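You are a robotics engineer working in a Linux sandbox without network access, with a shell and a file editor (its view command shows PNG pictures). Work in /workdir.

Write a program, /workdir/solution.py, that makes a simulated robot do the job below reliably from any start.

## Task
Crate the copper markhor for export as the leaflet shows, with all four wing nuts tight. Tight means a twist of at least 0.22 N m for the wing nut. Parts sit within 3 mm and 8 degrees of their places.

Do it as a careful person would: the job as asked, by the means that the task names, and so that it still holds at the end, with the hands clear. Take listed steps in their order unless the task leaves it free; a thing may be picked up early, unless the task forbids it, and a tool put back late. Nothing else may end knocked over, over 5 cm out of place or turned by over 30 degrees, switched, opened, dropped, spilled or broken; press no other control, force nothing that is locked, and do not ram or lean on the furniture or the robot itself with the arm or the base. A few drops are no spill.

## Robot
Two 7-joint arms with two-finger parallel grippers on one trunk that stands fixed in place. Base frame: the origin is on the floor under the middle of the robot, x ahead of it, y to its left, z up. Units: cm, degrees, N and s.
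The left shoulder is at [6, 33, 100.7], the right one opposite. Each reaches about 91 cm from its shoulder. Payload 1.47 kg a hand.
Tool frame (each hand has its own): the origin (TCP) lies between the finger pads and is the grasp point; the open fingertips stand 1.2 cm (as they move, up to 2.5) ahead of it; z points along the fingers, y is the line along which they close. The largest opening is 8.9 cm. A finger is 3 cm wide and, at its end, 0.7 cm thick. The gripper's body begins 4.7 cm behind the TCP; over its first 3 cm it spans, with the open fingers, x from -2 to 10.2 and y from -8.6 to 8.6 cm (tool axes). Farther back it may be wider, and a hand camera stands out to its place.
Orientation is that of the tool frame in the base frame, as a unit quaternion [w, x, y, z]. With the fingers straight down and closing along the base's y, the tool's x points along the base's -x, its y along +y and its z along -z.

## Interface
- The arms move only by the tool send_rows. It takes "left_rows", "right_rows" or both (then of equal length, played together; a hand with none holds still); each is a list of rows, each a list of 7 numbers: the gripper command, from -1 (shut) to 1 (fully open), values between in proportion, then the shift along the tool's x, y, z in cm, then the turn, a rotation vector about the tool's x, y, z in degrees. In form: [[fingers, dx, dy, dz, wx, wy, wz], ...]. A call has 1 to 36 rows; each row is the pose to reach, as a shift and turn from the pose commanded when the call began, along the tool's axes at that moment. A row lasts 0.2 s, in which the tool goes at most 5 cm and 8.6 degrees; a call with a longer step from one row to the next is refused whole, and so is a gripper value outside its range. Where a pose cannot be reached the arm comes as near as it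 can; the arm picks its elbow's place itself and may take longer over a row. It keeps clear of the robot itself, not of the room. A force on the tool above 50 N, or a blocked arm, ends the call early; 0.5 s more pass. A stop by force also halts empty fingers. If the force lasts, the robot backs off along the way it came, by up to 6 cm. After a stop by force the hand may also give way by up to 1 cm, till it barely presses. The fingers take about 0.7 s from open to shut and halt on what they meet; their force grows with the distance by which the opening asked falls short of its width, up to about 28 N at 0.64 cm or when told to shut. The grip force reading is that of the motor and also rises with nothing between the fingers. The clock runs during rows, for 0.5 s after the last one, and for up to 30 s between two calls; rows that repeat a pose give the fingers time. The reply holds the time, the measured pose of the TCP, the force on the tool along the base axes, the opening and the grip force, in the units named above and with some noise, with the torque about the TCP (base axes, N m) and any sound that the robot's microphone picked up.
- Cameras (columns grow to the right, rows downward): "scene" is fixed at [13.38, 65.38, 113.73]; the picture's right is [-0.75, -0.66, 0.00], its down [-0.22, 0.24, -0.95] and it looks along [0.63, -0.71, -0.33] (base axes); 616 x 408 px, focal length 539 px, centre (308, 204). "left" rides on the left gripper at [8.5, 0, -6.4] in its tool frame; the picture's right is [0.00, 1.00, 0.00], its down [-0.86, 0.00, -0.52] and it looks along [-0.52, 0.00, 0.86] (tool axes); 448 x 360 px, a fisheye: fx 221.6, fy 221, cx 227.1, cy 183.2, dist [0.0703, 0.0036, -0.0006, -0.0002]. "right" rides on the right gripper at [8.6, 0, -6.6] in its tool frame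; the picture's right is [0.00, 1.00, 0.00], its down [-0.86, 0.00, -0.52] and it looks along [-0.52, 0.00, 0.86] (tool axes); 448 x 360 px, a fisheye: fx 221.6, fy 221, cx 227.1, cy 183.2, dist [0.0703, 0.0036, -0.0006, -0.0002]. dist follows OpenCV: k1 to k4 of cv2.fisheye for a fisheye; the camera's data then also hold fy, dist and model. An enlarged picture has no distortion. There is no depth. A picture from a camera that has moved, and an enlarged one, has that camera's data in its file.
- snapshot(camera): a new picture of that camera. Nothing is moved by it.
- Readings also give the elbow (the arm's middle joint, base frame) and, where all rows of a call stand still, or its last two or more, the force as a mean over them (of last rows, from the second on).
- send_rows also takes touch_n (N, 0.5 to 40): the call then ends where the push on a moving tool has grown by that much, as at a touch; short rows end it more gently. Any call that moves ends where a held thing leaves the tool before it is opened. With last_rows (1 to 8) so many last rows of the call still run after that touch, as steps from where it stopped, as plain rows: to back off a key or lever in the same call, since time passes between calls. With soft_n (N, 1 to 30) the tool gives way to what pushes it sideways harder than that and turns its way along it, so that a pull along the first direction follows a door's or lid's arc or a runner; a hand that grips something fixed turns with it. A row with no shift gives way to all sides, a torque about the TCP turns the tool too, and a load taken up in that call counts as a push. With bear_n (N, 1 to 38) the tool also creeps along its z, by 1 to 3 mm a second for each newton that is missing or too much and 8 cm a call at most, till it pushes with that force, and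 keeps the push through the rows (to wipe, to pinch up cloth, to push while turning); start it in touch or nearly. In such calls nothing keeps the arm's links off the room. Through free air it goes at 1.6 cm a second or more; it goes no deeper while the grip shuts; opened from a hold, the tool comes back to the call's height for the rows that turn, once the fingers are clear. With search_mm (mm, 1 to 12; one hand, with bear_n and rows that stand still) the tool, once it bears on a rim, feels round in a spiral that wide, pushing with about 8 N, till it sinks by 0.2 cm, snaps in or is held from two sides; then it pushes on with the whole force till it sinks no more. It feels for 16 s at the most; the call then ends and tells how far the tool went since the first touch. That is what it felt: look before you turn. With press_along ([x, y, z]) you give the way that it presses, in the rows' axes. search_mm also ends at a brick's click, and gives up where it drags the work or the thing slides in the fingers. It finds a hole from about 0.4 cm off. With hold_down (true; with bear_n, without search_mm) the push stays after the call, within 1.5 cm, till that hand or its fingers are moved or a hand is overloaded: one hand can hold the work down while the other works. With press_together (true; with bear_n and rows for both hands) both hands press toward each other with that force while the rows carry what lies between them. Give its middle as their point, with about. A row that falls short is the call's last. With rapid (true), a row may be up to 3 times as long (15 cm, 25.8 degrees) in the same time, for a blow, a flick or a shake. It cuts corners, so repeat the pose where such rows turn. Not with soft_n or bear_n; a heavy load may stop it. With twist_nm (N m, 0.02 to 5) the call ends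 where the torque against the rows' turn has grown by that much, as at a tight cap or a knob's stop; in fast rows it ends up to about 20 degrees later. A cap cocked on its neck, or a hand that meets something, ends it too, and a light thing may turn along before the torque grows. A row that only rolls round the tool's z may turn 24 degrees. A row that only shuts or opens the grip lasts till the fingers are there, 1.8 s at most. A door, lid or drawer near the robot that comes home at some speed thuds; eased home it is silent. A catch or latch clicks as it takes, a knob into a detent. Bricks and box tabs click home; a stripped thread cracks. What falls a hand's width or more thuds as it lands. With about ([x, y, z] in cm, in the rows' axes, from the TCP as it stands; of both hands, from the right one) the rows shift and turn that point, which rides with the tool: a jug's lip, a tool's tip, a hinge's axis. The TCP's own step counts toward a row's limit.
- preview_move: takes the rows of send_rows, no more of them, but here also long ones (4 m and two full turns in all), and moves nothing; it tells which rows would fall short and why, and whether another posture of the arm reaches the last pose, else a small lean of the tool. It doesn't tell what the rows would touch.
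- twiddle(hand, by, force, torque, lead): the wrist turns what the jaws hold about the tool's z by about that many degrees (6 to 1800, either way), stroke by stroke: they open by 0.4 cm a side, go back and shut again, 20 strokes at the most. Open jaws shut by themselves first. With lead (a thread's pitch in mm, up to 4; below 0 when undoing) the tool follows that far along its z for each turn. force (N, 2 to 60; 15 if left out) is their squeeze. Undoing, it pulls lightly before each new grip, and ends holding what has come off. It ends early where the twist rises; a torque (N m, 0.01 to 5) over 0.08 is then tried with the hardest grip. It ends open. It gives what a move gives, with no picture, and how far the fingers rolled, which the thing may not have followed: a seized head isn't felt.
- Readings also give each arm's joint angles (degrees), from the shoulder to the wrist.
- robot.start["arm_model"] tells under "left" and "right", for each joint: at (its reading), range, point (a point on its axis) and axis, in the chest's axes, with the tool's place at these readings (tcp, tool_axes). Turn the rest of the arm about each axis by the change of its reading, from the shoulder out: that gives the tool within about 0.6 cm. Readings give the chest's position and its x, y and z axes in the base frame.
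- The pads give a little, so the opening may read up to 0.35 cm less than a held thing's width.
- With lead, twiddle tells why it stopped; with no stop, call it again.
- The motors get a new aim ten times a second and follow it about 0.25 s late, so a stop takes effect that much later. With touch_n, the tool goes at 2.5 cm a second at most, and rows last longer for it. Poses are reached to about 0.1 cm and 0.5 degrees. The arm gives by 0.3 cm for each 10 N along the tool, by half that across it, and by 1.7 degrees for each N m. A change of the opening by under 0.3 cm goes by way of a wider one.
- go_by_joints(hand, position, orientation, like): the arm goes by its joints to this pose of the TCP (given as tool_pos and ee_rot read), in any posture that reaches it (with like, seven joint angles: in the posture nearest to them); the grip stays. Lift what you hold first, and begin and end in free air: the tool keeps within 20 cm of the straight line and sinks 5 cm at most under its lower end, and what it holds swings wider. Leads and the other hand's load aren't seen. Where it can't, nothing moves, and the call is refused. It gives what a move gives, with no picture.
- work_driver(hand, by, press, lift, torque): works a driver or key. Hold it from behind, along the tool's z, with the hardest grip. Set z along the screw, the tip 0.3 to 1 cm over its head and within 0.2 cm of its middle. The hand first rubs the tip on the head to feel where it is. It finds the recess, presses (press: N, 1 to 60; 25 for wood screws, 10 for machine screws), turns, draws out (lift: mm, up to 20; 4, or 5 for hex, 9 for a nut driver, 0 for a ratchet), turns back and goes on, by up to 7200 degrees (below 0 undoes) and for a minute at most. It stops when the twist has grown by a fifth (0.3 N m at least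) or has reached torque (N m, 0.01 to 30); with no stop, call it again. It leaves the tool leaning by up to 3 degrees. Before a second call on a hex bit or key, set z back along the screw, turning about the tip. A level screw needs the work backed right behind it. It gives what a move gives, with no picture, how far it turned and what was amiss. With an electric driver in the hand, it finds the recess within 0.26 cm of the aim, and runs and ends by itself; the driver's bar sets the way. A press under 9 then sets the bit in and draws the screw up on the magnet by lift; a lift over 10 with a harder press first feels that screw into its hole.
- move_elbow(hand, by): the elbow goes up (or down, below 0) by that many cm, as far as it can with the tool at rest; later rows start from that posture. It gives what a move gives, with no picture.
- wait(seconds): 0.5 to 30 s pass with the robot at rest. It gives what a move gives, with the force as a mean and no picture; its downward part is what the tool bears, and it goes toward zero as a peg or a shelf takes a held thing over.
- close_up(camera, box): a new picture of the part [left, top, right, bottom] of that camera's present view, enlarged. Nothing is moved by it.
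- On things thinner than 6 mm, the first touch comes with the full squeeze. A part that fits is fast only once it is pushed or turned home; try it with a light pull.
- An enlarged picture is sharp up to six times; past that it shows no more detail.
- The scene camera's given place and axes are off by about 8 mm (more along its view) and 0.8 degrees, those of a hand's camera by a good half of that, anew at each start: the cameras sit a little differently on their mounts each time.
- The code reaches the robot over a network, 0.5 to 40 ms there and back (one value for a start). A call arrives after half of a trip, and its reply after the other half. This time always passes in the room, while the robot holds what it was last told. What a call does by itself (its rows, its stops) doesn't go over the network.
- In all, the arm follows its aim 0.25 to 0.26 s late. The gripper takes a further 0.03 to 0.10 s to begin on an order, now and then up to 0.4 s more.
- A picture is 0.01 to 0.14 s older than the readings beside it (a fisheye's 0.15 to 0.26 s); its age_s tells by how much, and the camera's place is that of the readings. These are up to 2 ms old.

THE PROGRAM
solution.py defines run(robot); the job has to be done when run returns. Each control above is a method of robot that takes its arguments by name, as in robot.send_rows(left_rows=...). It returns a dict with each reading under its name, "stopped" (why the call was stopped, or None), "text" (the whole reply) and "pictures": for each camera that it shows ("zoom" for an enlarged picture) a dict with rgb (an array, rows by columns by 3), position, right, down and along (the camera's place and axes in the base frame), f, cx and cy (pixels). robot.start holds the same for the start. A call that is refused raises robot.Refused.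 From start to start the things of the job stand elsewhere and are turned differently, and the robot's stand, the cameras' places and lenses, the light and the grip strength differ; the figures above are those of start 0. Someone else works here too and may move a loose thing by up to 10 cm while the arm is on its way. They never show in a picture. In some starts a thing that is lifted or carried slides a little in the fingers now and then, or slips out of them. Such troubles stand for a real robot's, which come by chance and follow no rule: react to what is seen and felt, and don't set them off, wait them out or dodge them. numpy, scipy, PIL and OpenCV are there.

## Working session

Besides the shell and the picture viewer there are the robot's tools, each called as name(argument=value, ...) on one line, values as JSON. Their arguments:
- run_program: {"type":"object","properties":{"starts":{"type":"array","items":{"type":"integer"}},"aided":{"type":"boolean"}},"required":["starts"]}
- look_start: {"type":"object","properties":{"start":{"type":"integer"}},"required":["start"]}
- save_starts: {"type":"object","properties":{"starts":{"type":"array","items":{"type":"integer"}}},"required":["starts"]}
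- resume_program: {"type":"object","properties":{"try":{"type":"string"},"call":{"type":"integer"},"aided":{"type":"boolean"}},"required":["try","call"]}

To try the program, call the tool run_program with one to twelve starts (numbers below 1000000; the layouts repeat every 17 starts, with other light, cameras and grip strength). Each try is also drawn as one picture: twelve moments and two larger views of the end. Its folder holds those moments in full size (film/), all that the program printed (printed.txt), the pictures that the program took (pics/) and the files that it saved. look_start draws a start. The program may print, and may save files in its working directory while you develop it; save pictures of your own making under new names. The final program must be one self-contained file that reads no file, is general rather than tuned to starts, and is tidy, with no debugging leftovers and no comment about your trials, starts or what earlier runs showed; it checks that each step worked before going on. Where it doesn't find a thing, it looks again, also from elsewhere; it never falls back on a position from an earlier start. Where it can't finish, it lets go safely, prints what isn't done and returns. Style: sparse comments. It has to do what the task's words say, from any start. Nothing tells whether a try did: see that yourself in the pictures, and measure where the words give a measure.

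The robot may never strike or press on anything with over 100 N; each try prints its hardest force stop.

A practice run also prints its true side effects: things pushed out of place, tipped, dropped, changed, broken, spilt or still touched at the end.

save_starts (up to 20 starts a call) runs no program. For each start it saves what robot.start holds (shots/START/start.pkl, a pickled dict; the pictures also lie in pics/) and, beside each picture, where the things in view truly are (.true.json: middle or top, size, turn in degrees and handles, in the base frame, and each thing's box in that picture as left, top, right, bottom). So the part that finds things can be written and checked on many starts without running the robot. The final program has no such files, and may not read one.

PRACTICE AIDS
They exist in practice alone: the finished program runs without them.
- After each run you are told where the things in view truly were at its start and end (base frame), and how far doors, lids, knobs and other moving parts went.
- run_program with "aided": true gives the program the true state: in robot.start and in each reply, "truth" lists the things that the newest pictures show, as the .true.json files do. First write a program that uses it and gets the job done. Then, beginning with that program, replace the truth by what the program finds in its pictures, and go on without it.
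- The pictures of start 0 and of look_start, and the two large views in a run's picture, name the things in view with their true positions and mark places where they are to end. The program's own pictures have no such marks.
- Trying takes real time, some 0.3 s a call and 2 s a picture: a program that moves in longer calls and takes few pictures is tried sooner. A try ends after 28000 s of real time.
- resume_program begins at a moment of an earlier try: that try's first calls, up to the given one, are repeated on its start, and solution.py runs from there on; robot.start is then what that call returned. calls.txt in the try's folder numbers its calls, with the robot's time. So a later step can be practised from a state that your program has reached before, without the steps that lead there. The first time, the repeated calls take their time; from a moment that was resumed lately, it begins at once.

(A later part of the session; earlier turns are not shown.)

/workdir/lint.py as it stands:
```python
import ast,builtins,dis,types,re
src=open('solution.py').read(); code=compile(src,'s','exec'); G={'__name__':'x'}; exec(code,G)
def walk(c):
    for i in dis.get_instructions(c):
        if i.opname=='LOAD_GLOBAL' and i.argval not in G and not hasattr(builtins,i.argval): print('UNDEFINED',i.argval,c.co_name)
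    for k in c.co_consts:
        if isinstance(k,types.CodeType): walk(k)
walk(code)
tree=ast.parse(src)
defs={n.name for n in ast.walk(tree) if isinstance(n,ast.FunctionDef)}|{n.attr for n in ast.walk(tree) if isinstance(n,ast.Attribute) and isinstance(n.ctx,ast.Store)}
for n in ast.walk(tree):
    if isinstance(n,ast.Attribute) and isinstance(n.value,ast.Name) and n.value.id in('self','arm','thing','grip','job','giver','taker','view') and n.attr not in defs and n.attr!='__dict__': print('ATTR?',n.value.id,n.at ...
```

run_program(starts=[31,20,47,100,101,102,103,104,105,106,107,116])

```text
start 31: the program ran to its end; ended at 392 s after 352 calls; force stops 0; side effects: none; picture: runs/038_start31/film.png
truly, at the start (base frame, cm): foam bed middle [60.2, 4.8, 75.6], turned -88.0 degrees; copper markhor miniature middle [60.1, -8.1, 76.0], turned -5.0 degrees; grooved post middle [57.9, 20.2, 77.7], turned -84.0 degrees; grooved post middle [73.0, 9.5, 77.7], turned -97.0 degrees; grooved post middle [66.9, 20.8, 77.7], turned -75.0 degrees; grooved post middle [58.7, 14.3, 77.7], turned -109.0 degrees; long slat middle [72.4, 21.2, 75.8], turned -103.0 degrees; long slat middle [77.0, 25.0, 75.8], turned -90.0 degrees; long slat middle [86.3, 23.5, 75.8], turned -90.0 degrees; long slat middle [84.0, 25.0, 75.8], turned -90.0 degrees; short slat middle [56.0, 31.5, 75.8], turned -90.0 degrees; short slat middle [59.5, 31.5, 75.8], turned -90.0 degrees; short slat middle [63.0, 31.5, 75.8], turned -90.0 degrees; short slat middle [66.5, 31.5, 75.8], turned -90.0 degrees; crate lid middle [71.5, -33.5, 75.2], turned -92.0 degrees; wing nut middle [60.2, -26.3, 74.9], turned -78.0 degrees
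truly, at the end (base frame, cm): foam bed middle [57.3, -5.1, 77.8], turned -89.0 degrees; copper markhor miniature middle [57.2, -5.6, 79.6], turned 1.0 degrees; grooved post middle [50.8, 4.2, 79.9], turned -91.0 degrees; grooved post middle [63.8, -14.5, 79.9], turned -91.0 degrees; grooved post middle [50.9, -14.6, 79.9], turned -180.0 degrees; grooved post middle [63.6, 4.4, 79.9], turned -89.0 degrees; long slat middle [50.8, -5.3, 78.0], turned -90.0 degrees; long slat middle [73.8, 16.3, 75.1], turned -82.0 degrees; long slat middle [86.3, 23.5, 75.8], turned -90.0 degrees; long slat middle [84.0, 25.0, 75.8], turned -90.0 degrees; short slat middle [56.0, 31.5, 75.8], turned -90.0 degrees; short slat middle [59.5, 31.5, 75.8], turned -90.0 degrees; short slat middle [63.0, 31.5, 75.8], turned -90.0 degrees; short slat middle [66.5, 31.5, 75.8], turned -90.0 degrees; crate lid middle [71.5, -33.5, 75.2], turned -92.0 degrees; wing nut middle [60.2, -26.3, 74.9], turned -78.0 degrees
Setback: the markhor slipped out of the right hand.
Setback: the long slat slipped out of the left hand.
FAILED dev stop

start 20: the program ran to its end; ended at 707 s after 645 calls; force stops 0; side effects: none; picture: runs/038_start20/film.png
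truly, at the start (base frame, cm): foam bed middle [58.9, 4.8, 75.6], turned -93.0 degrees; copper markhor miniature middle [59.9, -8.1, 76.0], turned 0.0 degrees; grooved post middle [55.9, 20.4, 77.7], turned -98.0 degrees; grooved post middle [62.3, 19.8, 77.7], turned -122.0 degrees; grooved post middle [54.2, 14.6, 77.7], turned -51.0 degrees; grooved post middle [62.8, 11.0, 77.7], turned -103.0 degrees; long slat middle [69.7, 19.8, 75.8], turned -90.0 degrees; long slat middle [86.6, 16.3, 75.8], turned -90.0 degrees; long slat middle [76.7, 28.7, 75.8], turned -95.0 degrees; long slat middle [91.0, 18.0, 75.8], turned -105.0 degrees; short slat middle [56.0, 31.5, 75.8], turned -90.0 degrees; short slat middle [59.5, 31.5, 75.8], turned -90.0 degrees; short slat middle [63.0, 31.5, 75.8], turned -90.0 degrees; short slat middle [66.5, 31.5, 75.8], turned -90.0 degrees; crate lid middle [86.8, -31.3, 75.2], turned -88.0 degrees; wing nut middle [71.3, -20.6, 74.9], turned -102.0 degrees
truly, at the end (base frame, cm): foam bed middle [57.2, -4.9, 77.8], turned -89.0 degrees; copper markhor miniature middle [57.2, -5.5, 79.6], turned 1.0 degrees; grooved post middle [50.8, -14.4, 79.9], turned -180.0 degrees; grooved post middle [50.8, 4.4, 79.9], turned -92.0 degrees; grooved post middle [63.6, -14.3, 79.9], turned 1.0 degrees; grooved post middle [63.6, 4.4, 79.9], turned -88.0 degrees; long slat middle [50.8, -5.0, 78.0], turned -90.0 degrees; long slat middle [63.6, -4.9, 78.0], turned -90.0 degrees; long slat middle [50.8, -5.0, 81.7], turned -90.0 degrees; long slat middle [63.5, -4.9, 81.7], turned 90.0 degrees; short slat middle [57.2, -14.3, 78.0], turned -180.0 degrees; short slat middle [57.2, 4.4, 78.0], turned 0.0 degrees; short slat middle [57.2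, -14.4, 81.7], turned -180.0 degrees; short slat middle [57.2, 4.4, 81.7], turned 0.0 degrees; crate lid middle [57.2, -5.0, 84.8], turned -90.0 degrees; wing nut middle [71.3, -20.6, 74.9], turned -102.0 degrees

start 47: the program ran to its end; ended at 670 s after 580 calls; force stops 0; side effects: none; picture: runs/038_start47/film.png
truly, at the start (base frame, cm): foam bed middle [59.3, 4.4, 75.6], turned -74.0 degrees; copper markhor miniature middle [59.2, -14.0, 76.0], turned 6.0 degrees; grooved post middle [52.4, 19.0, 77.7], turned -89.0 degrees; grooved post middle [69.3, 11.5, 77.7], turned -110.0 degrees; grooved post middle [63.5, 19.3, 77.7], turned -97.0 degrees; grooved post middle [68.7, 18.0, 77.7], turned -100.0 degrees; long slat middle [73.9, 27.1, 75.8], turned -86.0 degrees; long slat middle [88.0, 27.1, 75.8], turned -81.0 degrees; long slat middle [76.9, 30.3, 75.8], turned -91.0 degrees; long slat middle [84.0, 25.0, 75.8], turned -90.0 degrees; short slat middle [56.0, 31.5, 75.8], turned -90.0 degrees; short slat middle [59.5, 31.5, 75.8], turned -90.0 degrees; short slat middle [63.0, 31.5, 75.8], turned -90.0 degrees; short slat middle [66.5, 31.5, 75.8], turned -90.0 degrees; crate lid middle [76.8, -38.2, 75.2], turned -106.0 degrees; wing nut middle [57.8, -25.9, 74.9], turned -64.0 degrees
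truly, at the end (base frame, cm): foam bed middle [57.1, -5.3, 77.8], turned -89.0 degrees; copper markhor miniature middle [57.0, -5.8, 79.6], turned 1.0 degrees; grooved post middle [63.6, -14.7, 79.9], turned -87.0 degrees; grooved post middle [63.3, 4.1, 79.9], turned -87.0 degrees; grooved post middle [50.5, 3.9, 79.9], turned -91.0 degrees; grooved post middle [50.8, -14.9, 79.9], turned -180.0 degrees; long slat middle [50.7, -5.5, 78.0], turned 91.0 degrees; long slat middle [63.5, -5.3, 81.7], turned -89.0 degrees; long slat middle [50.7, -5.5, 81.7], turned -89.0 degrees; long slat middle [63.4, -5.3, 78.0], turned -89.0 degrees; short slat middle [57.2, -14.8, 78.0], turned -179.0 degrees; short slat middle [56.9, 4.0, 78.0], turned 1.0 degrees; short slat middle [57.2, -14.8, 81.7], turned -179.0 degrees; short slat middle [56.9, 4.0, 81.7], turned 1.0 degrees; crate lid middle [57.0, -5.3, 84.8], turned 91.0 degrees; wing nut middle [57.8, -25.9, 74.9], turned -64.0 degrees

start 100: the program ran to its end; ended at 710 s after 647 calls; force stops 0; side effects: none; picture: runs/038_start100/film.png
truly, at the start (base frame, cm): foam bed middle [57.6, 3.3, 75.6], turned -72.0 degrees; copper markhor miniature middle [58.4, -13.5, 76.0], turned 0.0 degrees; grooved post middle [53.5, 20.0, 77.7], turned -111.0 degrees; grooved post middle [68.5, 12.4, 77.7], turned -110.0 degrees; grooved post middle [61.9, 19.1, 77.7], turned -107.0 degrees; grooved post middle [58.2, 13.9, 77.7], turned -107.0 degrees; long slat middle [70.1, 24.8, 75.8], turned -89.0 degrees; long slat middle [72.9, 28.1, 75.8], turned -93.0 degrees; long slat middle [80.2, 22.3, 75.8], turned -87.0 degrees; long slat middle [84.1, 26.6, 75.8], turned -88.0 degrees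; short slat middle [56.0, 31.5, 75.8], turned -90.0 degrees; short slat middle [59.5, 31.5, 75.8], turned -90.0 degrees; short slat middle [63.0, 31.5, 75.8], turned -90.0 degrees; short slat middle [66.5, 31.5, 75.8], turned -90.0 degrees; crate lid middle [73.8, -31.7, 75.2], turned -84.0 degrees; wing nut middle [58.6, -25.0, 74.9], turned -58.0 degrees
truly, at the end (base frame, cm): foam bed middle [57.2, -4.9, 77.8], turned -90.0 degrees; copper markhor miniature middle [57.2, -5.4, 79.6], turned 0.0 degrees; grooved post middle [50.7, -14.3, 79.9], turned 180.0 degrees; grooved post middle [63.5, -14.3, 79.9], turned -90.0 degrees; grooved post middle [50.8, 4.5, 79.9], turned -93.0 degrees; grooved post middle [63.7, 4.4, 79.9], turned -89.0 degrees; long slat middle [50.8, -4.9, 78.0], turned 90.0 degrees; long slat middle [50.8, -4.9, 81.7], turned -90.0 degrees; long slat middle [63.6, -4.9, 78.0], turned -90.0 degrees; long slat middle [63.6, -4.9, 81.7], turned -90.0 degrees; short slat middle [57.2, -14.2, 78.0], turned 180.0 degrees; short slat middle [57.3, 4.4, 78.0], turned 0.0 degrees; short slat middle [57.1, -14.3, 81.7], turned 180.0 degrees; short slat middle [57.3, 4.4, 81.7], turned 0.0 degrees; crate lid middle [57.2, -4.9, 84.8], turned 90.0 degrees; wing nut middle [58.6, -25.0, 74.9], turned -58.0 degrees
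Setback: the markhor slipped out of the right hand.

start 101: the program ran to its end; ended at 666 s after 584 calls; force stops 0; side effects: none; picture: runs/038_start101/film.png
truly, at the start (base frame, cm): foam bed middle [57.0, 6.3, 75.6], turned -84.0 degrees; copper markhor miniature middle [57.0, -7.6, 76.0], turned 2.0 degrees; grooved post middle [57.3, 20.9, 77.7], turned -87.0 degrees; grooved post middle [69.3, 15.3, 77.7], turned -78.0 degrees; grooved post middle [56.9, 12.5, 77.7], turned -91.0 degrees; grooved post middle [63.1, 14.6, 77.7], turned -104.0 degrees; long slat middle [73.5, 25.0, 75.8], turned -90.0 degrees; long slat middle [77.0, 25.0, 75.8], turned -90.0 degrees; long slat middle [90.0, 22.1, 75.8], turned -106.0 degrees; long slat middle [84.0, 25.0, 75.8], turned -90.0 degrees; short slat middle [56.0, 31.5, 75.8], turned -90.0 degrees; short slat middle [59.5, 31.5, 75.8], turned -90.0 degrees; short slat middle [63.0, 31.5, 75.8], turned -90.0 degrees; short slat middle [66.5, 31.5, 75.8], turned -90.0 degrees; crate lid middle [76.9, -37.1, 75.2], turned -66.0 degrees; wing nut middle [59.7, -24.0, 74.9], turned -75.0 degrees
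truly, at the end (base frame, cm): foam bed middle [57.2, -4.8, 77.8], turned -89.0 degrees; copper markhor miniature middle [57.3, -5.3, 79.6], turned 2.0 degrees; grooved post middle [50.9, -14.4, 79.9], turned -179.0 degrees; grooved post middle [50.7, 4.4, 79.9], turned -90.0 degrees; grooved post middle [63.5, 4.6, 79.9], turned -89.0 degrees; grooved post middle [63.7, -14.2, 79.9], turned -87.0 degrees; long slat middle [50.8, -5.0, 78.0], turned -89.0 degrees; long slat middle [63.5, -4.8, 78.0], turned -89.0 degrees; long slat middle [63.6, -4.8, 81.7], turned 90.0 degrees; long slat middle [50.8, -5.0, 81.7], turned 91.0 degrees; short slat middle [57.3, -14.3, 78.0], turned -179.0 degrees; short slat middle [57.1, 4.5, 78.0], turned 1.0 degrees; short slat middle [57.2, -14.4, 81.7], turned -179.0 degrees; short slat middle [57.0, 4.5, 81.7], turned 1.0 degrees; crate lid middle [57.2, -4.8, 84.8], turned -89.0 degrees; wing nut middle [59.7, -24.0, 74.9], turned -75.0 degrees

start 102: the program ran to its end; ended at 748 s after 650 calls; force stops 0; side effects: none; picture: runs/038_start102/film.png
truly, at the start (base frame, cm): foam bed middle [59.7, 5.6, 75.6], turned -99.0 degrees; copper markhor miniature middle [60.2, -9.6, 76.0], turned 9.0 degrees; grooved post middle [55.4, 22.3, 77.7], turned -68.0 degrees; grooved post middle [67.2, 19.1, 77.7], turned -64.0 degrees; grooved post middle [69.4, 13.8, 77.7], turned -74.0 degrees; grooved post middle [57.6, 12.8, 77.7], turned -64.0 degrees; long slat middle [73.5, 25.0, 75.8], turned -90.0 degrees; long slat middle [77.0, 25.0, 75.8], turned -90.0 degrees; long slat middle [80.5, 25.0, 75.8], turned -90.0 degrees; long slat middle [86.1, 18.8, 75.8], turned -73.0 degrees; short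 slat middle [56.0, 31.5, 75.8], turned -90.0 degrees; short slat middle [59.5, 31.5, 75.8], turned -90.0 degrees; short slat middle [63.0, 31.5, 75.8], turned -90.0 degrees; short slat middle [66.5, 31.5, 75.8], turned -90.0 degrees; crate lid middle [72.8, -35.5, 75.2], turned -99.0 degrees; wing nut middle [61.1, -23.6, 74.9], turned -92.0 degrees
truly, at the end (base frame, cm): foam bed middle [57.0, -5.0, 77.8], turned 90.0 degrees; copper markhor miniature middle [56.9, -5.5, 79.6], turned 0.0 degrees; grooved post middle [50.7, -14.4, 79.9], turned -177.0 degrees; grooved post middle [50.6, 4.4, 79.9], turned -90.0 degrees; grooved post middle [63.4, -14.4, 79.9], turned -90.0 degrees; grooved post middle [63.4, 4.4, 79.9], turned -3.0 degrees; long slat middle [50.6, -5.0, 78.0], turned -90.0 degrees; long slat middle [63.4, -5.0, 78.0], turned -90.0 degrees; long slat middle [63.4, -5.0, 81.7], turned -90.0 degrees; long slat middle [50.6, -5.0, 81.7], turned 90.0 degrees; short slat middle [57.1, -14.4, 78.0], turned 179.0 degrees; short slat middle [57.1, 4.4, 78.0], turned 0.0 degrees; short slat middle [57.1, -14.3, 81.7], turned 180.0 degrees; short slat middle [57.0, 4.5, 81.7], turned 0.0 degrees; crate lid middle [57.1, -5.0, 84.8], turned 90.0 degrees; wing nut middle [61.1, -23.6, 74.9], turned -92.0 degrees
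Setback: the lid is not where it was.

start 103: the program ran to its end; ended at 687 s after 598 calls; force stops 0; side effects: none; picture: runs/038_start103/film.png
truly, at the start (base frame, cm): foam bed middle [58.2, 3.6, 75.6], turned -89.0 degrees; copper markhor miniature middle [56.1, -9.0, 76.0], turned 2.0 degrees; grooved post middle [57.6, 18.8, 77.7], turned -113.0 degrees; grooved post middle [69.0, 14.6, 77.7], turned -87.0 degrees; grooved post middle [66.4, 19.5, 77.7], turned -51.0 degrees; grooved post middle [58.3, 11.1, 77.7], turned -65.0 degrees; long slat middle [72.3, 28.1, 75.8], turned -82.0 degrees; long slat middle [77.0, 25.0, 75.8], turned -90.0 degrees; long slat middle [80.5, 25.0, 75.8], turned -90.0 degrees; long slat middle [84.0, 25.0, 75.8], turned -90.0 degrees; short slat middle [56.0, 31.5, 75.8], turned -90.0 degrees; short slat middle [59.5, 31.5, 75.8], turned -90.0 degrees; short slat middle [63.0, 31.5, 75.8], turned -90.0 degrees; short slat middle [66.5, 31.5, 75.8], turned -90.0 degrees; crate lid middle [75.1, -32.7, 75.2], turned -114.0 degrees; wing nut middle [55.7, -25.4, 74.9], turned -124.0 degrees
truly, at the end (base frame, cm): foam bed middle [57.0, -5.2, 77.8], turned -89.0 degrees; copper markhor miniature middle [57.2, -5.6, 79.6], turned 2.0 degrees; grooved post middle [50.4, 4.0, 79.9], turned -89.0 degrees; grooved post middle [63.6, -14.5, 79.9], turned 0.0 degrees; grooved post middle [50.8, -14.7, 79.9], turned -88.0 degrees; grooved post middle [63.3, 4.2, 79.9], turned 1.0 degrees; long slat middle [63.4, -5.1, 78.0], turned 91.0 degrees; long slat middle [50.6, -5.3, 78.0], turned 91.0 degrees; long slat middle [50.6, -5.3, 81.7], turned 91.0 degrees; long slat middle [63.4,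 -5.2, 81.7], turned -89.0 degrees; short slat middle [57.2, -14.6, 78.0], turned -179.0 degrees; short slat middle [56.9, 4.1, 78.0], turned 1.0 degrees; short slat middle [57.1, -14.6, 81.7], turned -179.0 degrees; short slat middle [56.9, 4.1, 81.7], turned 1.0 degrees; crate lid middle [57.1, -5.2, 84.8], turned -89.0 degrees; wing nut middle [55.7, -25.4, 74.9], turned -124.0 degrees

start 104: the program ran to its end; ended at 706 s after 628 calls; force stops 0; side effects: none; picture: runs/038_start104/film.png
truly, at the start (base frame, cm): foam bed middle [57.6, 9.3, 75.6], turned -81.0 degrees; copper markhor miniature middle [57.7, -10.9, 76.0], turned 6.0 degrees; grooved post middle [55.4, 21.6, 77.7], turned -116.0 degrees; grooved post middle [71.6, 10.8, 77.7], turned -86.0 degrees; grooved post middle [69.8, 16.3, 77.7], turned -67.0 degrees; grooved post middle [63.6, 19.0, 77.7], turned -121.0 degrees; long slat middle [73.5, 25.0, 75.8], turned -90.0 degrees; long slat middle [77.0, 25.0, 75.8], turned -90.0 degrees; long slat middle [80.5, 25.0, 75.8], turned -90.0 degrees; long slat middle [84.0, 25.0, 75.8], turned -90.0 degrees; short slat middle [56.0, 31.5, 75.8], turned -90.0 degrees; short slat middle [59.5, 31.5, 75.8], turned -90.0 degrees; short slat middle [63.0, 31.5, 75.8], turned -90.0 degrees; short slat middle [66.5, 31.5, 75.8], turned -90.0 degrees; crate lid middle [77.3, -30.7, 75.2], turned -71.0 degrees; wing nut middle [59.8, -22.5, 74.9], turned -85.0 degrees
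truly, at the end (base frame, cm): foam bed middle [57.2, -5.0, 77.8], turned -89.0 degrees; copper markhor miniature middle [57.1, -5.5, 79.6], turned 1.0 degrees; grooved post middle [50.9, -14.5, 79.9], turned -180.0 degrees; grooved post middle [63.5, 4.5, 79.9], turned -89.0 degrees; grooved post middle [63.7, -14.3, 79.9], turned -86.0 degrees; grooved post middle [50.7, 4.3, 79.9], turned -91.0 degrees; long slat middle [50.8, -5.2, 78.0], turned -89.0 degrees; long slat middle [63.5, -4.9, 78.0], turned -90.0 degrees; long slat middle [50.8, -5.2, 81.7], turned 91.0 degrees; long slat middle [63.6, -4.9, 81.7], turned -90.0 degrees; short slat middle [57.3, -14.4, 78.0], turned -179.0 degrees; short slat middle [57.1, 4.3, 78.0], turned 1.0 degrees; short slat middle [57.3, -14.5, 81.7], turned -179.0 degrees; short slat middle [57.2, 4.3, 81.7], turned 1.0 degrees; crate lid middle [57.2, -5.0, 84.8], turned -89.0 degrees; wing nut middle [59.8, -22.5, 74.9], turned -85.0 degrees
Setback: the short slat slipped out of the left hand.

start 105: the program ran to its end; ended at 820 s after 751 calls; force stops 0; side effects: none; picture: runs/038_start105/film.png
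truly, at the start (base frame, cm): foam bed middle [58.9, 4.8, 75.6], turned -93.0 degrees; copper markhor miniature middle [59.9, -8.1, 76.0], turned 0.0 degrees; grooved post middle [55.9, 20.4, 77.7], turned -98.0 degrees; grooved post middle [62.3, 19.8, 77.7], turned -122.0 degrees; grooved post middle [54.2, 14.6, 77.7], turned -51.0 degrees; grooved post middle [62.8, 11.0, 77.7], turned -103.0 degrees; long slat middle [69.7, 19.8, 75.8], turned -90.0 degrees; long slat middle [86.6, 16.3, 75.8], turned -90.0 degrees; long slat middle [76.7, 28.7, 75.8], turned -95.0 degrees; long slat middle [91.0, 18.0, 75.8], turned -105.0 degrees; short slat middle [56.0, 31.5, 75.8], turned -90.0 degrees; short slat middle [59.5, 31.5, 75.8], turned -90.0 degrees; short slat middle [63.0, 31.5, 75.8], turned -90.0 degrees; short slat middle [66.5, 31.5, 75.8], turned -90.0 degrees; crate lid middle [86.8, -31.3, 75.2], turned -88.0 degrees; wing nut middle [71.3, -20.6, 74.9], turned -102.0 degrees
truly, at the end (base frame, cm): foam bed middle [57.5, -5.1, 77.8], turned -91.0 degrees; copper markhor miniature middle [57.5, -5.7, 79.6], turned -1.0 degrees; grooved post middle [50.9, -14.4, 79.9], turned 180.0 degrees; grooved post middle [51.2, 4.3, 79.9], turned -91.0 degrees; grooved post middle [63.7, -14.6, 79.9], turned 2.0 degrees; grooved post middle [64.0, 4.1, 79.9], turned -88.0 degrees; long slat middle [51.1, -5.0, 78.0], turned -91.0 degrees; long slat middle [63.8, -5.3, 78.0], turned -91.0 degrees; long slat middle [51.0, -5.1, 81.7], turned 89.0 degrees; long slat middle [63.9, -5.3, 81.7], turned 89.0 degrees; short slat middle [57.3, -14.6, 78.0], turned 178.0 degrees; short slat middle [57.6, 4.2, 78.0], turned -1.0 degrees; short slat middle [57.3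, -14.6, 81.7], turned 179.0 degrees; short slat middle [57.6, 4.2, 81.7], turned -1.0 degrees; crate lid middle [57.4, -5.1, 84.8], turned -91.0 degrees; wing nut middle [71.3, -20.6, 74.9], turned -102.0 degrees
Setback: the post slipped out of the left hand.

start 106: the program ran to its end; ended at 704 s after 597 calls; force stops 0; side effects: none; picture: runs/038_start106/film.png
truly, at the start (base frame, cm): foam bed middle [56.7, 8.8, 75.6], turned -85.0 degrees; copper markhor miniature middle [55.9, -10.6, 76.0], turned -1.0 degrees; grooved post middle [56.3, 19.8, 77.7], turned -80.0 degrees; grooved post middle [63.1, 22.5, 77.7], turned -107.0 degrees; grooved post middle [70.0, 11.5, 77.7], turned -121.0 degrees; grooved post middle [65.3, 17.0, 77.7], turned -82.0 degrees; long slat middle [71.3, 27.9, 75.8], turned -77.0 degrees; long slat middle [90.6, 12.7, 75.8], turned -114.0 degrees; long slat middle [77.5, 27.2, 75.8], turned -85.0 degrees; long slat middle [84.1, 23.9, 75.8], turned -90.0 degrees; short slat middle [56.0, 31.5, 75.8], turned -90.0 degrees; short slat middle [59.5, 31.5, 75.8], turned -90.0 degrees; short slat middle [63.0, 31.5, 75.8], turned -90.0 degrees; short slat middle [66.5, 31.5, 75.8], turned -90.0 degrees; crate lid middle [74.0, -33.8, 75.2], turned -95.0 degrees; wing nut middle [57.0, -26.5, 74.9], turned -93.0 degrees
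truly, at the end (base frame, cm): foam bed middle [57.4, -5.1, 77.8], turned -89.0 degrees; copper markhor miniature middle [57.4, -5.5, 79.6], turned 1.0 degrees; grooved post middle [50.9, 4.2, 79.9], turned -93.0 degrees; grooved post middle [51.0, -14.5, 79.9], turned 180.0 degrees; grooved post middle [63.7, 4.3, 79.9], turned -85.0 degrees; grooved post middle [63.8, -14.4, 79.9], turned -87.0 degrees; long slat middle [51.0, -5.1, 78.0], turned -90.0 degrees; long slat middle [63.7, -5.0, 78.0], turned 90.0 degrees; long slat middle [51.0, -5.1, 81.7], turned 90.0 degrees; long slat middle [63.8, -5.0, 81.7], turned -90.0 degrees; short slat middle [57.4, -14.4, 78.0], turned -180.0 degrees; short slat middle [57.3, 4.2, 78.0], turned 0.0 degrees; short slat middle [57.4, -14.5, 81.7], turned -180.0 degrees; short slat middle [57.3, 4.2, 81.7], turned 0.0 degrees; crate lid middle [57.3, -5.0, 84.8], turned -89.0 degrees; wing nut middle [57.0, -26.5, 74.9], turned -93.0 degrees

start 107: the program ran to its end; ended at 747 s after 636 calls; force stops 0; side effects: none; picture: runs/038_start107/film.png
truly, at the start (base frame, cm): foam bed middle [57.2, 6.2, 75.6], turned -102.0 degrees; copper markhor miniature middle [57.0, -11.3, 76.0], turned 11.0 degrees; grooved post middle [55.2, 21.8, 77.7], turned -93.0 degrees; grooved post middle [63.1, 19.2, 77.7], turned -105.0 degrees; grooved post middle [54.9, 17.4, 77.7], turned -103.0 degrees; grooved post middle [72.9, 10.2, 77.7], turned -95.0 degrees; long slat middle [71.8, 22.0, 75.8], turned -111.0 degrees; long slat middle [77.0, 25.0, 75.8], turned -90.0 degrees; long slat middle [80.5, 25.0, 75.8], turned -90.0 degrees; long slat middle [84.0, 25.0, 75.8], turned -90.0 degrees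; short slat middle [56.0, 31.5, 75.8], turned -90.0 degrees; short slat middle [59.5, 31.5, 75.8], turned -90.0 degrees; short slat middle [63.0, 31.5, 75.8], turned -90.0 degrees; short slat middle [66.5, 31.5, 75.8], turned -90.0 degrees; crate lid middle [76.1, -31.5, 75.2], turned -84.0 degrees; wing nut middle [63.5, -26.0, 74.9], turned -71.0 degrees
truly, at the end (base frame, cm): foam bed middle [57.0, -4.4, 77.8], turned -92.0 degrees; copper markhor miniature middle [57.0, -5.0, 79.6], turned -2.0 degrees; grooved post middle [50.3, -13.7, 79.9], turned -92.0 degrees; grooved post middle [51.1, 5.1, 79.9], turned -95.0 degrees; grooved post middle [63.1, -14.1, 79.9], turned 0.0 degrees; grooved post middle [63.8, 4.6, 79.9], turned -92.0 degrees; long slat middle [50.6, -4.3, 78.0], turned -92.0 degrees; long slat middle [63.4, -4.7, 78.0], turned -92.0 degrees; long slat middle [50.6, -4.3, 81.7], turned 88.0 degrees; long slat middle [63.4, -4.7, 81.7], turned -92.0 degrees; short slat middle [56.7, -13.9, 78.0], turned 178.0 degrees; short slat middle [57.5, 4.9, 78.0], turned -2.0 degrees; short slat middle [56.7, -13.9, 81.7], turned 178.0 degrees; short slat middle [57.4, 4.8, 81.7], turned -2.0 degrees; crate lid middle [78.4, -38.2, 75.2], turned -84.0 degrees; wing nut middle [63.5, -26.0, 74.9], turned -71.0 degrees
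Setback: the lid was not gripped.
Setback: the lid slipped out of the right hand.
FAILED dev stop

start 116: the program ran to its end; ended at 686 s after 626 calls; force stops 0; side effects: none; picture: runs/038_start116/film.png
truly, at the start (base frame, cm): foam bed middle [60.2, 4.8, 75.6], turned -88.0 degrees; copper markhor miniature middle [60.1, -8.1, 76.0], turned -5.0 degrees; grooved post middle [57.9, 20.2, 77.7], turned -84.0 degrees; grooved post middle [73.0, 9.5, 77.7], turned -97.0 degrees; grooved post middle [66.9, 20.8, 77.7], turned -75.0 degrees; grooved post middle [58.7, 14.3, 77.7], turned -109.0 degrees; long slat middle [72.4, 21.2, 75.8], turned -103.0 degrees; long slat middle [77.0, 25.0, 75.8], turned -90.0 degrees; long slat middle [86.3, 23.5, 75.8], turned -90.0 degrees; long slat middle [84.0, 25.0, 75.8], turned -90.0 degrees; short slat middle [56.0, 31.5, 75.8], turned -90.0 degrees; short slat middle [59.5, 31.5, 75.8], turned -90.0 degrees; short slat middle [63.0, 31.5, 75.8], turned -90.0 degrees; short slat middle [66.5, 31.5, 75.8], turned -90.0 degrees; crate lid middle [71.5, -33.5, 75.2], turned -92.0 degrees; wing nut middle [60.2, -26.3, 74.9], turned -78.0 degrees
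truly, at the end (base frame, cm): foam bed middle [57.2, -4.9, 77.8], turned 89.0 degrees; copper markhor miniature middle [57.2, -5.5, 79.6], turned 0.0 degrees; grooved post middle [50.9, 4.5, 79.9], turned -91.0 degrees; grooved post middle [63.5, -14.4, 79.9], turned -91.0 degrees; grooved post middle [50.7, -14.3, 79.9], turned -180.0 degrees; grooved post middle [63.7, 4.4, 79.9], turned -89.0 degrees; long slat middle [50.8, -4.9, 78.0], turned -91.0 degrees; long slat middle [63.7, -5.0, 78.0], turned -91.0 degrees; long slat middle [63.6, -5.0, 81.7], turned -90.0 degrees; long slat middle [50.8, -4.9, 81.7], turned 89.0 degrees; short slat middle [57.1, -14.4, 78.0], turned 180.0 degrees; short slat middle [57.4, 4.4, 78.0], turned -1.0 degrees; short slat middle [57.1, -14.3, 81.7], turned 179.0 degrees; short slat middle [57.3, 4.4, 81.7], turned -1.0 degrees; crate lid middle [57.3, -4.9, 84.8], turned -90.0 degrees; wing nut middle [60.2, -26.3, 74.9], turned -78.0 degrees
```

```bash
cd /workdir; ls; ls runs | tail -20; wc -l src/*; cat final.sh build.sh
```

```text
__pycache__
build.sh
dev0.py
dv.py
ed.py
final.sh
final_v1.py
lint.py
m_base.py
m_cal.py
m_carve.py
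m_limbs.py
m_mark.py
m_parts.py
mkres.py
mont.py
nuts.py
off.py
pics
rep.sh
runs
seq.py
shots
solution.py
src
src_026
src_034
start0
t_far.py
t_find.py
t_heap.py
t_lid.py
t_lid2.py
t_lie.py
t_nut.py
t_reach.py
t_z.py
tmp
tx.py
unused.py
vis0.py
034_start14
035_start14
036_start15
036_start16
037_start19
037_start20
037_start31
037_start47
038_start100
038_start101
038_start102
038_start103
038_start104
038_start105
038_start106
038_start107
038_start116
038_start20
038_start31
038_start47
   208 src/a_geom.py
   112 src/b_parts.py
   162 src/c_vision.py
    82 src/d_find.py
   250 src/e_arm.py
   321 src/f_bench.py
   366 src/g_hands.py
   337 src/h_job.py
     8 src/i_run.py
    29 src/x_drop.py
    26 src/x_nut.py
    12 src/x_res.py
    16 src/x_survey.py
    75 src/z_dev.py
  2004 total
#!/bin/bash
cd /workdir
cat src/[a-i]_*.py | grep -v '#D$' > solution.py
python3 lint.py
awk 'length>120{print "LONG " FNR ": " length}' solution.py
wc -l solution.py
#!/bin/bash
# dev build: ./build.sh 'python body of run'
cd /workdir
cat src/[a-h]_*.py src/z_dev.py > solution.py
echo "def run(robot):" >> solution.py
echo "$1" | sed 's/^/    /' >> solution.py
python3 lint.py
```

```bash
cd /workdir; cat src/h_job.py
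```

```text
# ---------------------------------------------------------------- the job

LEAFLET = [("foam", flat(0, 0, FLOOR)), ("markhor", flat(0, -0.58, 5.6)),
           *[("post", flat(*corner, FLOOR)) for corner in CORNERS[::-1]],
           *[step for z in (FLOOR, FLOOR + TIER) for step in
             [("long slat", flat(side * ROD_X, 0, z, 90)) for side in SIGNS] +
             [("short slat", flat(0, side * ROD_Y, z)) for side in SIGNS]],
           ("lid", flat(0, 0, LID_SEAT, 90)),
           *[("wing nut", flat(*CORNERS[k], LID_TOP + 0.35)) for k in (0, 3, 1, 2)]]
WORKPLACE = flat(-18.2)
SEARCH_AREAS = (-12, 22), (6, 27), (-10, 0), (-12, -24), (4, -28), (-8, 38), (-8, -40), (8, 5)
TIGHT = 0.38


class Job(Handler):
    def __init__(self, robot):
        super().__init__(robot)
        self.wanted, self.tight = None, 0

    def look_round(self):
        self.find_pallet()
        self.crate = self.home = self.calibrate(self.right)
        self.table = self.crate[2, 3]
        middle = self.crate[:2, 3]
        self.survey(self.right, ("foam", "markhor"), middle + (-15, 0), (14, 24))
        self.survey(self.right, ("lid", "wing nut"), middle + (-3, -28), (24, 22))
        self.left.offset = (self.crate - self.calibrate(self.left))[:3, 3]
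        self.survey(self.left, ("post", "long slat", "short slat"), middle + (-3, 27), (26, 22))
        self.spots = [thing.middle[:2] for thing in self.loose if "slat" not in thing.kind]

    def stock(self, kind):
        """The loose parts of the kind, those that have strayed first; searches the table if there is none."""
        areas = list(SEARCH_AREAS)
        side = self.rig.arms[HANDLING[kind].side].sign
        while not any(thing.kind == kind for thing in self.loose):
            if not areas:
                raise Impasse(f"a {kind} was not found")
            dx, dy = areas.pop(0)
            self.hunt(self.home[:3, 3] + (dx, side * dy, 0))
        things = [thing for thing in self.loose if thing.kind == kind]
        return sorted(things, key=lambda thing: (not thing.strayed, apart(thing.pose, self.crate)))

    def fetch(self, kind, place):
        """Takes a part in hand in such a way that it can go to the place; gives the plan."""
        handling = HANDLING[kind]
        usual, rise = self.rig.arms[handling.side], handling.entry - place[2, 3] + 1
        for _ in range(5):
            goals = [self.crate @ place @ turn for turn in SHAPES[kind].turns if tilt_of(turn) < 1]
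            things = self.stock(kind)
            for thing in things:
                self.wanted = thing
                grips = [grip for grip in handling.grips if grip.skew is None or thing.upright]
                plan = self.choose([usual, self.other(usual)], thing, grips, goals, rise)
                if plan:
                    if kind in ON_TOP:
                        self.look_at_crate(plan.arm)
                        self.watch(plan.arm)
                    self.pick(plan)
                elif "slat" in kind:
                    plan = self.hand_over(thing, goals, rise)
                if plan:
                    return plan
                if self.stand_up(thing):
                    break
            else:
                self.wanted = things[0]
                self.pull(things[0])
        raise Trouble(f"there is no way to grip the {kind}")

    def install(self, kind, place):
        thing = next((t for t in self.stock(kind) if self.sits(t, place)), None)
        if not thing:
            arm, thing, _, _, goal = self.fetch(kind, place)
            x, y, z = place[:3, 3]
            yaw = yaw_of(place) + round(wrap(yaw_of(goal) - yaw_of(self.crate @ place)) / 90) * 90
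            if kind == "wing nut":
                z, yaw = ROD_TOP - 0.6, arm.bearing(goal[:3, 3]) + 110 - yaw_of(self.crate)
            self.seat(arm, flat(x, y, z, yaw))
            self.release(arm, max(HANDLING[kind].entry - z + 0.8, 3))
            thing.pose = self.crate @ flat(x, y, z, yaw)
            self.sight(thing, self.both_views(arm, thing, kind in ON_TOP), (0.3, 0.3, 0.5, 3, 3, 3))
            if not self.sits(thing, place):
                raise Trouble(f"the {kind} does not sit in its place")
        self.loose.remove(thing)
        self.built.append(thing)
        thing.place, self.wanted, self.tight = place, None, 0

    def take_back(self, thing):
        """Counts a part as loose again."""
        self.built.remove(thing)
        self.loose.append(thing)
        thing.strayed, self.wanted = True, thing

    def review_markhor(self, arm):
        """Sees whether the markhor, after a jolt, still lies in its place."""
        for markhor in self.fitted("markhor"):
            self.look_at_crate(arm)
            self.take_back(markhor)
            markhor.pose = self.crate @ markhor.place
            self.sight(markhor, self.both_views(arm, markhor, close=False), (0.5, 0.5, 0.3, 5, 5, 8))
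            if self.sits(markhor, markhor.place):
                self.install("markhor", markhor.place)

    def move_both(self, shift, count, **options):
        t = np.arange(1, count + 1) / count
        rows = {f"{arm.side}_rows": [[arm.grip, *(np.array(shift) @ arm.pose[:3, :3] * s).tolist(), 0, 0, 0]
                                     for s in t * t * (3 - 2 * t)] for arm in (self.left, self.right)}
        if self.rig.call("send_rows", **rows, **options):
            raise Trouble("the pallet met something")

    def draw_near(self):
        """Lifts the pallet out of its cleats by two rods and sets it down within easy reach."""
        grips = {self.left: Grip((-ROD_X, ROD_Y, 6.5), 0.6, azimuth=-10),
                 self.right: Grip((ROD_X, -ROD_Y, 7), 0.6, 22, azimuth=14)}
        goals = {}
        for arm, grip in grips.items():
            self.look_at_crate(arm)
            goals[arm] = self.crate @ grip.hold
        for arm in self.right, self.left:
            self.fly(arm, goals[arm], 3)
            arm.settle(goals[arm], within=0.08)
        self.left.grip = self.right.grip = -1
        self.move_both((0, 0, 0), 1)
        note("rods", self.left.width, self.right.width)  #D
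        if any(abs(arm.width - 0.6) > 0.2 for arm in grips):
            raise Trouble("the pallet's rods were not gripped")
        pallet, shift = Thing("pallet", self.crate), (self.home @ WORKPLACE - self.crate)[:3, 3] * (1, 1, 0)
        for arm in grips:
            arm.held, arm.hold = pallet, inverse(self.crate) @ arm.pose
        try:
            self.move_both((0, 0, 1.3), 5)
            if abs(self.left.read("contact_force")[2] - self.right.read("contact_force")[2]) > 4.5:
                self.move_both((0, 0, -1.1), 5)
                raise Trouble("the pallet slid in the fingers")
            self.move_both(shift, 18, touch_n=9)
            self.move_both((0, 0, -1.3), 8)
        finally:
            self.crate = self.level(self.left.load)
        for arm in grips:
            arm.grip, arm.held = -0.3, None
        self.move_both((0, 0, 0), 1)
        self.move_both((0, 0, 7), 5)
        self.review_markhor(self.right)

    def sight_nut(self, arm, nut):
        """Measures a nut on its rod, whichever way its wings point."""
        self.rig.rest()
        start = self.crate @ nut.place
        view = arm.camera.take(apply(start, 1.3 * nut.shape.corners))
        fits = [fit(nut.shape, start @ flat(0, 0, z, yaw), [view], (0.08, 0.08, 0.4, 0, 0, 10), 0.4)
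                for z in (-0.3, 0.3) for yaw in range(0, 180, 20)]
        T, shares = max(fits, key=lambda one: one[1].mean())
        note("nut", shares, inverse(start) @ T)  #D
        show(view, nut.kind, T)  #D
        if shares.mean() < 0.55:
            self.take_back(nut)
            raise Trouble("a wing nut is not on its rod")
        return T

    def hold_crate(self, arm):
        """Presses on the lid's end, so that the crate does not turn with a nut."""
        spot = apply(self.crate, (0, 8.3 * arm.sign, LID_TOP + 1.5))
        tool = moved(pointing(yaw_of(self.crate), 0, -30 * arm.sign), spot) @ pose((0, 0, -fingertip(0)))
        if apart(arm.pose, tool) > 4:
            self.fly(arm, tool, 0)
            arm.push(lifted(tool, -2), 3)
            arm.send([[arm.grip] + [0] * 6] * 6, bear_n=8, hold_down=True, press_along=(-arm.pose[2, :3]).tolist())
            note("holding", arm.pose[:3, 3] - tool[:3, 3], arm.read("contact_force"))  #D

    def nip(self, arm):
        """Turns the nut in steps while the wrist can; gives the twist, or None if the nut runs freely."""
        self.hold_crate(self.other(arm))
        twist, idle = 0, 0
        while twist < TIGHT and arm.roll(arm.pose) > -75:
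            arm.spin(np.interp(twist, (0.09, 0.13, 0.22, TIGHT - 0.04), (4, 10, 9, 3)), 4)
            twist = arm.read("wrist_torque")[2]
            if twist > TIGHT - 0.02:
                twist = arm.twist()
            note("step", arm.roll(arm.pose), twist, arm.width)  #D
            idle = idle + 1 if twist < 0.09 else 0
            if idle > 8:
                return None
        return twist

    def screw_down(self, arm, axis, fresh):
        """Turns the nut under the open hand till it is tight; gives how far it was turned."""
        turned, twist = 0, None if fresh else 0
        for stroke in range(28):
            starting = fresh and stroke < 2
            goal = moved(pointing(yaw_of(arm.pose)), axis + (0, 0, 0.25 * starting))
            if apart(arm.pose, goal) > 0.08:
                arm.go(goal, 1.5, still=1)
            arm.jaws(0)
            if not 1.2 < arm.width < 2.2:
                raise Trouble("the wing nut was not gripped by its hub")
            roll = arm.roll(arm.pose)
            step, press = (15, {"bear_n": 1.5}) if starting else (21, {})
            while (twist or 0) < TIGHT and arm.roll(arm.pose) > -60:
                if twist is not None or arm.spin(arm.roll(arm.pose) + 70, step, twist_nm=0.17, **press):
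                    twist = self.nip(arm)
                note("stroke", arm.pose[:3, 3] - axis, arm.roll(arm.pose), arm.width, arm.read("contact_force"))  #D
            turned += roll - arm.roll(arm.pose)
            arm.jaws(4.4)
            if (twist or 0) >= TIGHT:
                return turned
            arm.spin(-180, 23)
        raise Trouble("the wing nut does not get tight")

    def tighten(self, nut):
        """Runs the nut down and tightens it, and counts the nuts in a row that were about tight already."""
        arm = self.left if nut.place[1, 3] > 0 else self.right
        self.look_at_crate(arm)
        top = apply(self.crate @ nut.place, (0, 0, 7))
        self.fly(arm, moved(pointing(arm.bearing(top) + 45), top), 4.4)
        T = self.sight_nut(arm, nut)
        fresh = T[2, 3] > self.crate[2, 3] + LID_TOP + 0.48
        yaw = yaw_of(arm.pose) + wrap(yaw_of(T) - yaw_of(arm.pose), 180)
        on_lid = moved(pointing(yaw), (*T[:2, 3], self.crate[2, 3] + LID_TOP + fingertip(4.4)))
        arm.travel(lifted(on_lid, 2.5))
        left = arm.push(lifted(on_lid, -0.6), 3) - 0.6
        note("lid felt", left)  #D
        if left > 0.6:
            raise Trouble("the fingers met something at the wing nut")
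        turned = self.screw_down(arm, on_lid[:3, 3] + (0, 0, left + 0.6), fresh)
        self.tight = self.tight + 1 if turned < 100 and not fresh else 0
        for hand in arm, self.other(arm):
            hand.travel(lifted(hand.pose, 4), 2)
        self.built.append(self.built.pop(self.built.index(nut)))

    def put_back(self):
        """Carries the crate by its handle back between the cleats."""
        arm = self.right
        self.look_at_crate(arm)
        grips = [Grip((0, 0, LID_SEAT + 1.1 + 1.5 * sine(tilt)), 2.72, tilt, azimuth=90, lean=lean)
                 for tilt in range(10, 41, 5) for lean in (0, 4, -4)]
        grip = next((g for g in grips if all(arm.can_take(T @ g.hold, 5) for T in (self.home, self.crate))), grips[-3])
        goal = self.crate @ grip.hold
        self.fly(arm, goal @ pose((0, 0, -3)), 4.3)
        arm.settle(goal @ pose((0, 0, -3)), within=0.1)
        arm.push(goal, 5)
        arm.jaws(0)
        if abs(arm.width - grip.width) > 0.4:
            raise Trouble("the crate's handle was not gripped")
        arm.held, arm.hold = Thing("pallet", self.crate), inverse(self.crate) @ arm.pose
        try:
            arm.travel(lifted(arm.pose, 1.8), 1)
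            arm.travel(lifted(self.home @ arm.hold, 1.8), 2)
        finally:
            self.crate = self.level(arm.load)
        self.rig.rest()
        self.crate = arm.load
        arm.hold = inverse(self.fit_crate(arm, (0.5, 0.5, 0.5, 1, 1, 2))) @ arm.pose
        self.crate = self.home
        for x, y in sorted(itertools.product((0, -0.25, 0.25), repeat=2), key=norm):
            goal = self.home @ flat(x, y) @ arm.hold
            arm.settle(lifted(goal, 1.2), inverse(arm.hold)[:3, 3], 0.08)
            left = arm.push(lifted(goal, -0.5), 12) - 0.5
            note("set", arm.pose[:3, 3] - goal[:3, 3], arm.read("contact_force"))  #D
            if left < 0.3:
                break
        arm.jaws(4.3)
        arm.travel(arm.pose @ pose((0, 0, -4)), 1.5)
        self.look_at_crate(arm)
        note("home", inverse(self.home) @ self.crate)  #D
        if not self.stands_at(self.home, 1):
            raise Trouble("the crate does not stand between its cleats")

    def stands_at(self, goal, within):
        return (SHAPES["pallet"].misfit(self.crate, goal) < (within, within, 0.4, 20)).all()

    def to_fit(self):
        return [(kind, place) for kind, place in LEAFLET if all(thing.place is not place for thing in self.built)]

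    def advance(self):
        """Does the first thing that is not done yet; tells whether there was one."""
        steps = self.to_fit()
        if steps and len(self.built) == 2 and steps[0][0] == "post" and not self.stands_at(self.home @ WORKPLACE, 3):
            self.draw_near()
        elif steps:
            self.install(*steps[0])
        elif self.tight < 4:
            self.tighten(self.fitted("wing nut")[0])
        elif not self.stands_at(self.home, 1):
            self.put_back()
        else:
            return False
        return True

    def recover(self):
        """Frees both hands, then looks where the crate and the parts are now."""
        for arm in self.left, self.right:
            self.let_go(arm)
        lost, self.wanted = self.wanted, None
        self.look_at_crate(self.nearer_arm(self.crate[:3, 3]))
        if lost in self.loose:
            self.loose.remove(lost)
            self.hunt(lost.middle, [lost])
        if len(self.built) <= 6:
            self.review_markhor(self.right)

    def work(self):
        self.look_round()
        setbacks = 0
        for _ in range(70):
            try:
                if setbacks:
                    self.recover()
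                if not self.advance():
                    return
                setbacks = 0
                save_state(self)  #D
            except Trouble as trouble:
                print(f"Setback: {trouble}.")
                note("TROUBLE", trouble)  #D
                setbacks += 1
                if setbacks > 6:
                    raise
        raise Impasse("there were too many setbacks")

    def stand_clear(self):
        for arm in self.left, self.right:
            try:
                if self.table:
                    self.let_go(arm)
                self.park(arm)
            except Trouble:
                arm.jaws(OPEN)

    def not_done(self):
        steps = [f"fitting the {kind}" for kind in dict(self.to_fit())]
        if self.tight < 4:
            steps.append("tightening the wing nuts")
        if self.home is not None and not self.stands_at(self.home, 1):
            steps.append("putting the crate back")
        return ", ".join(steps)
```

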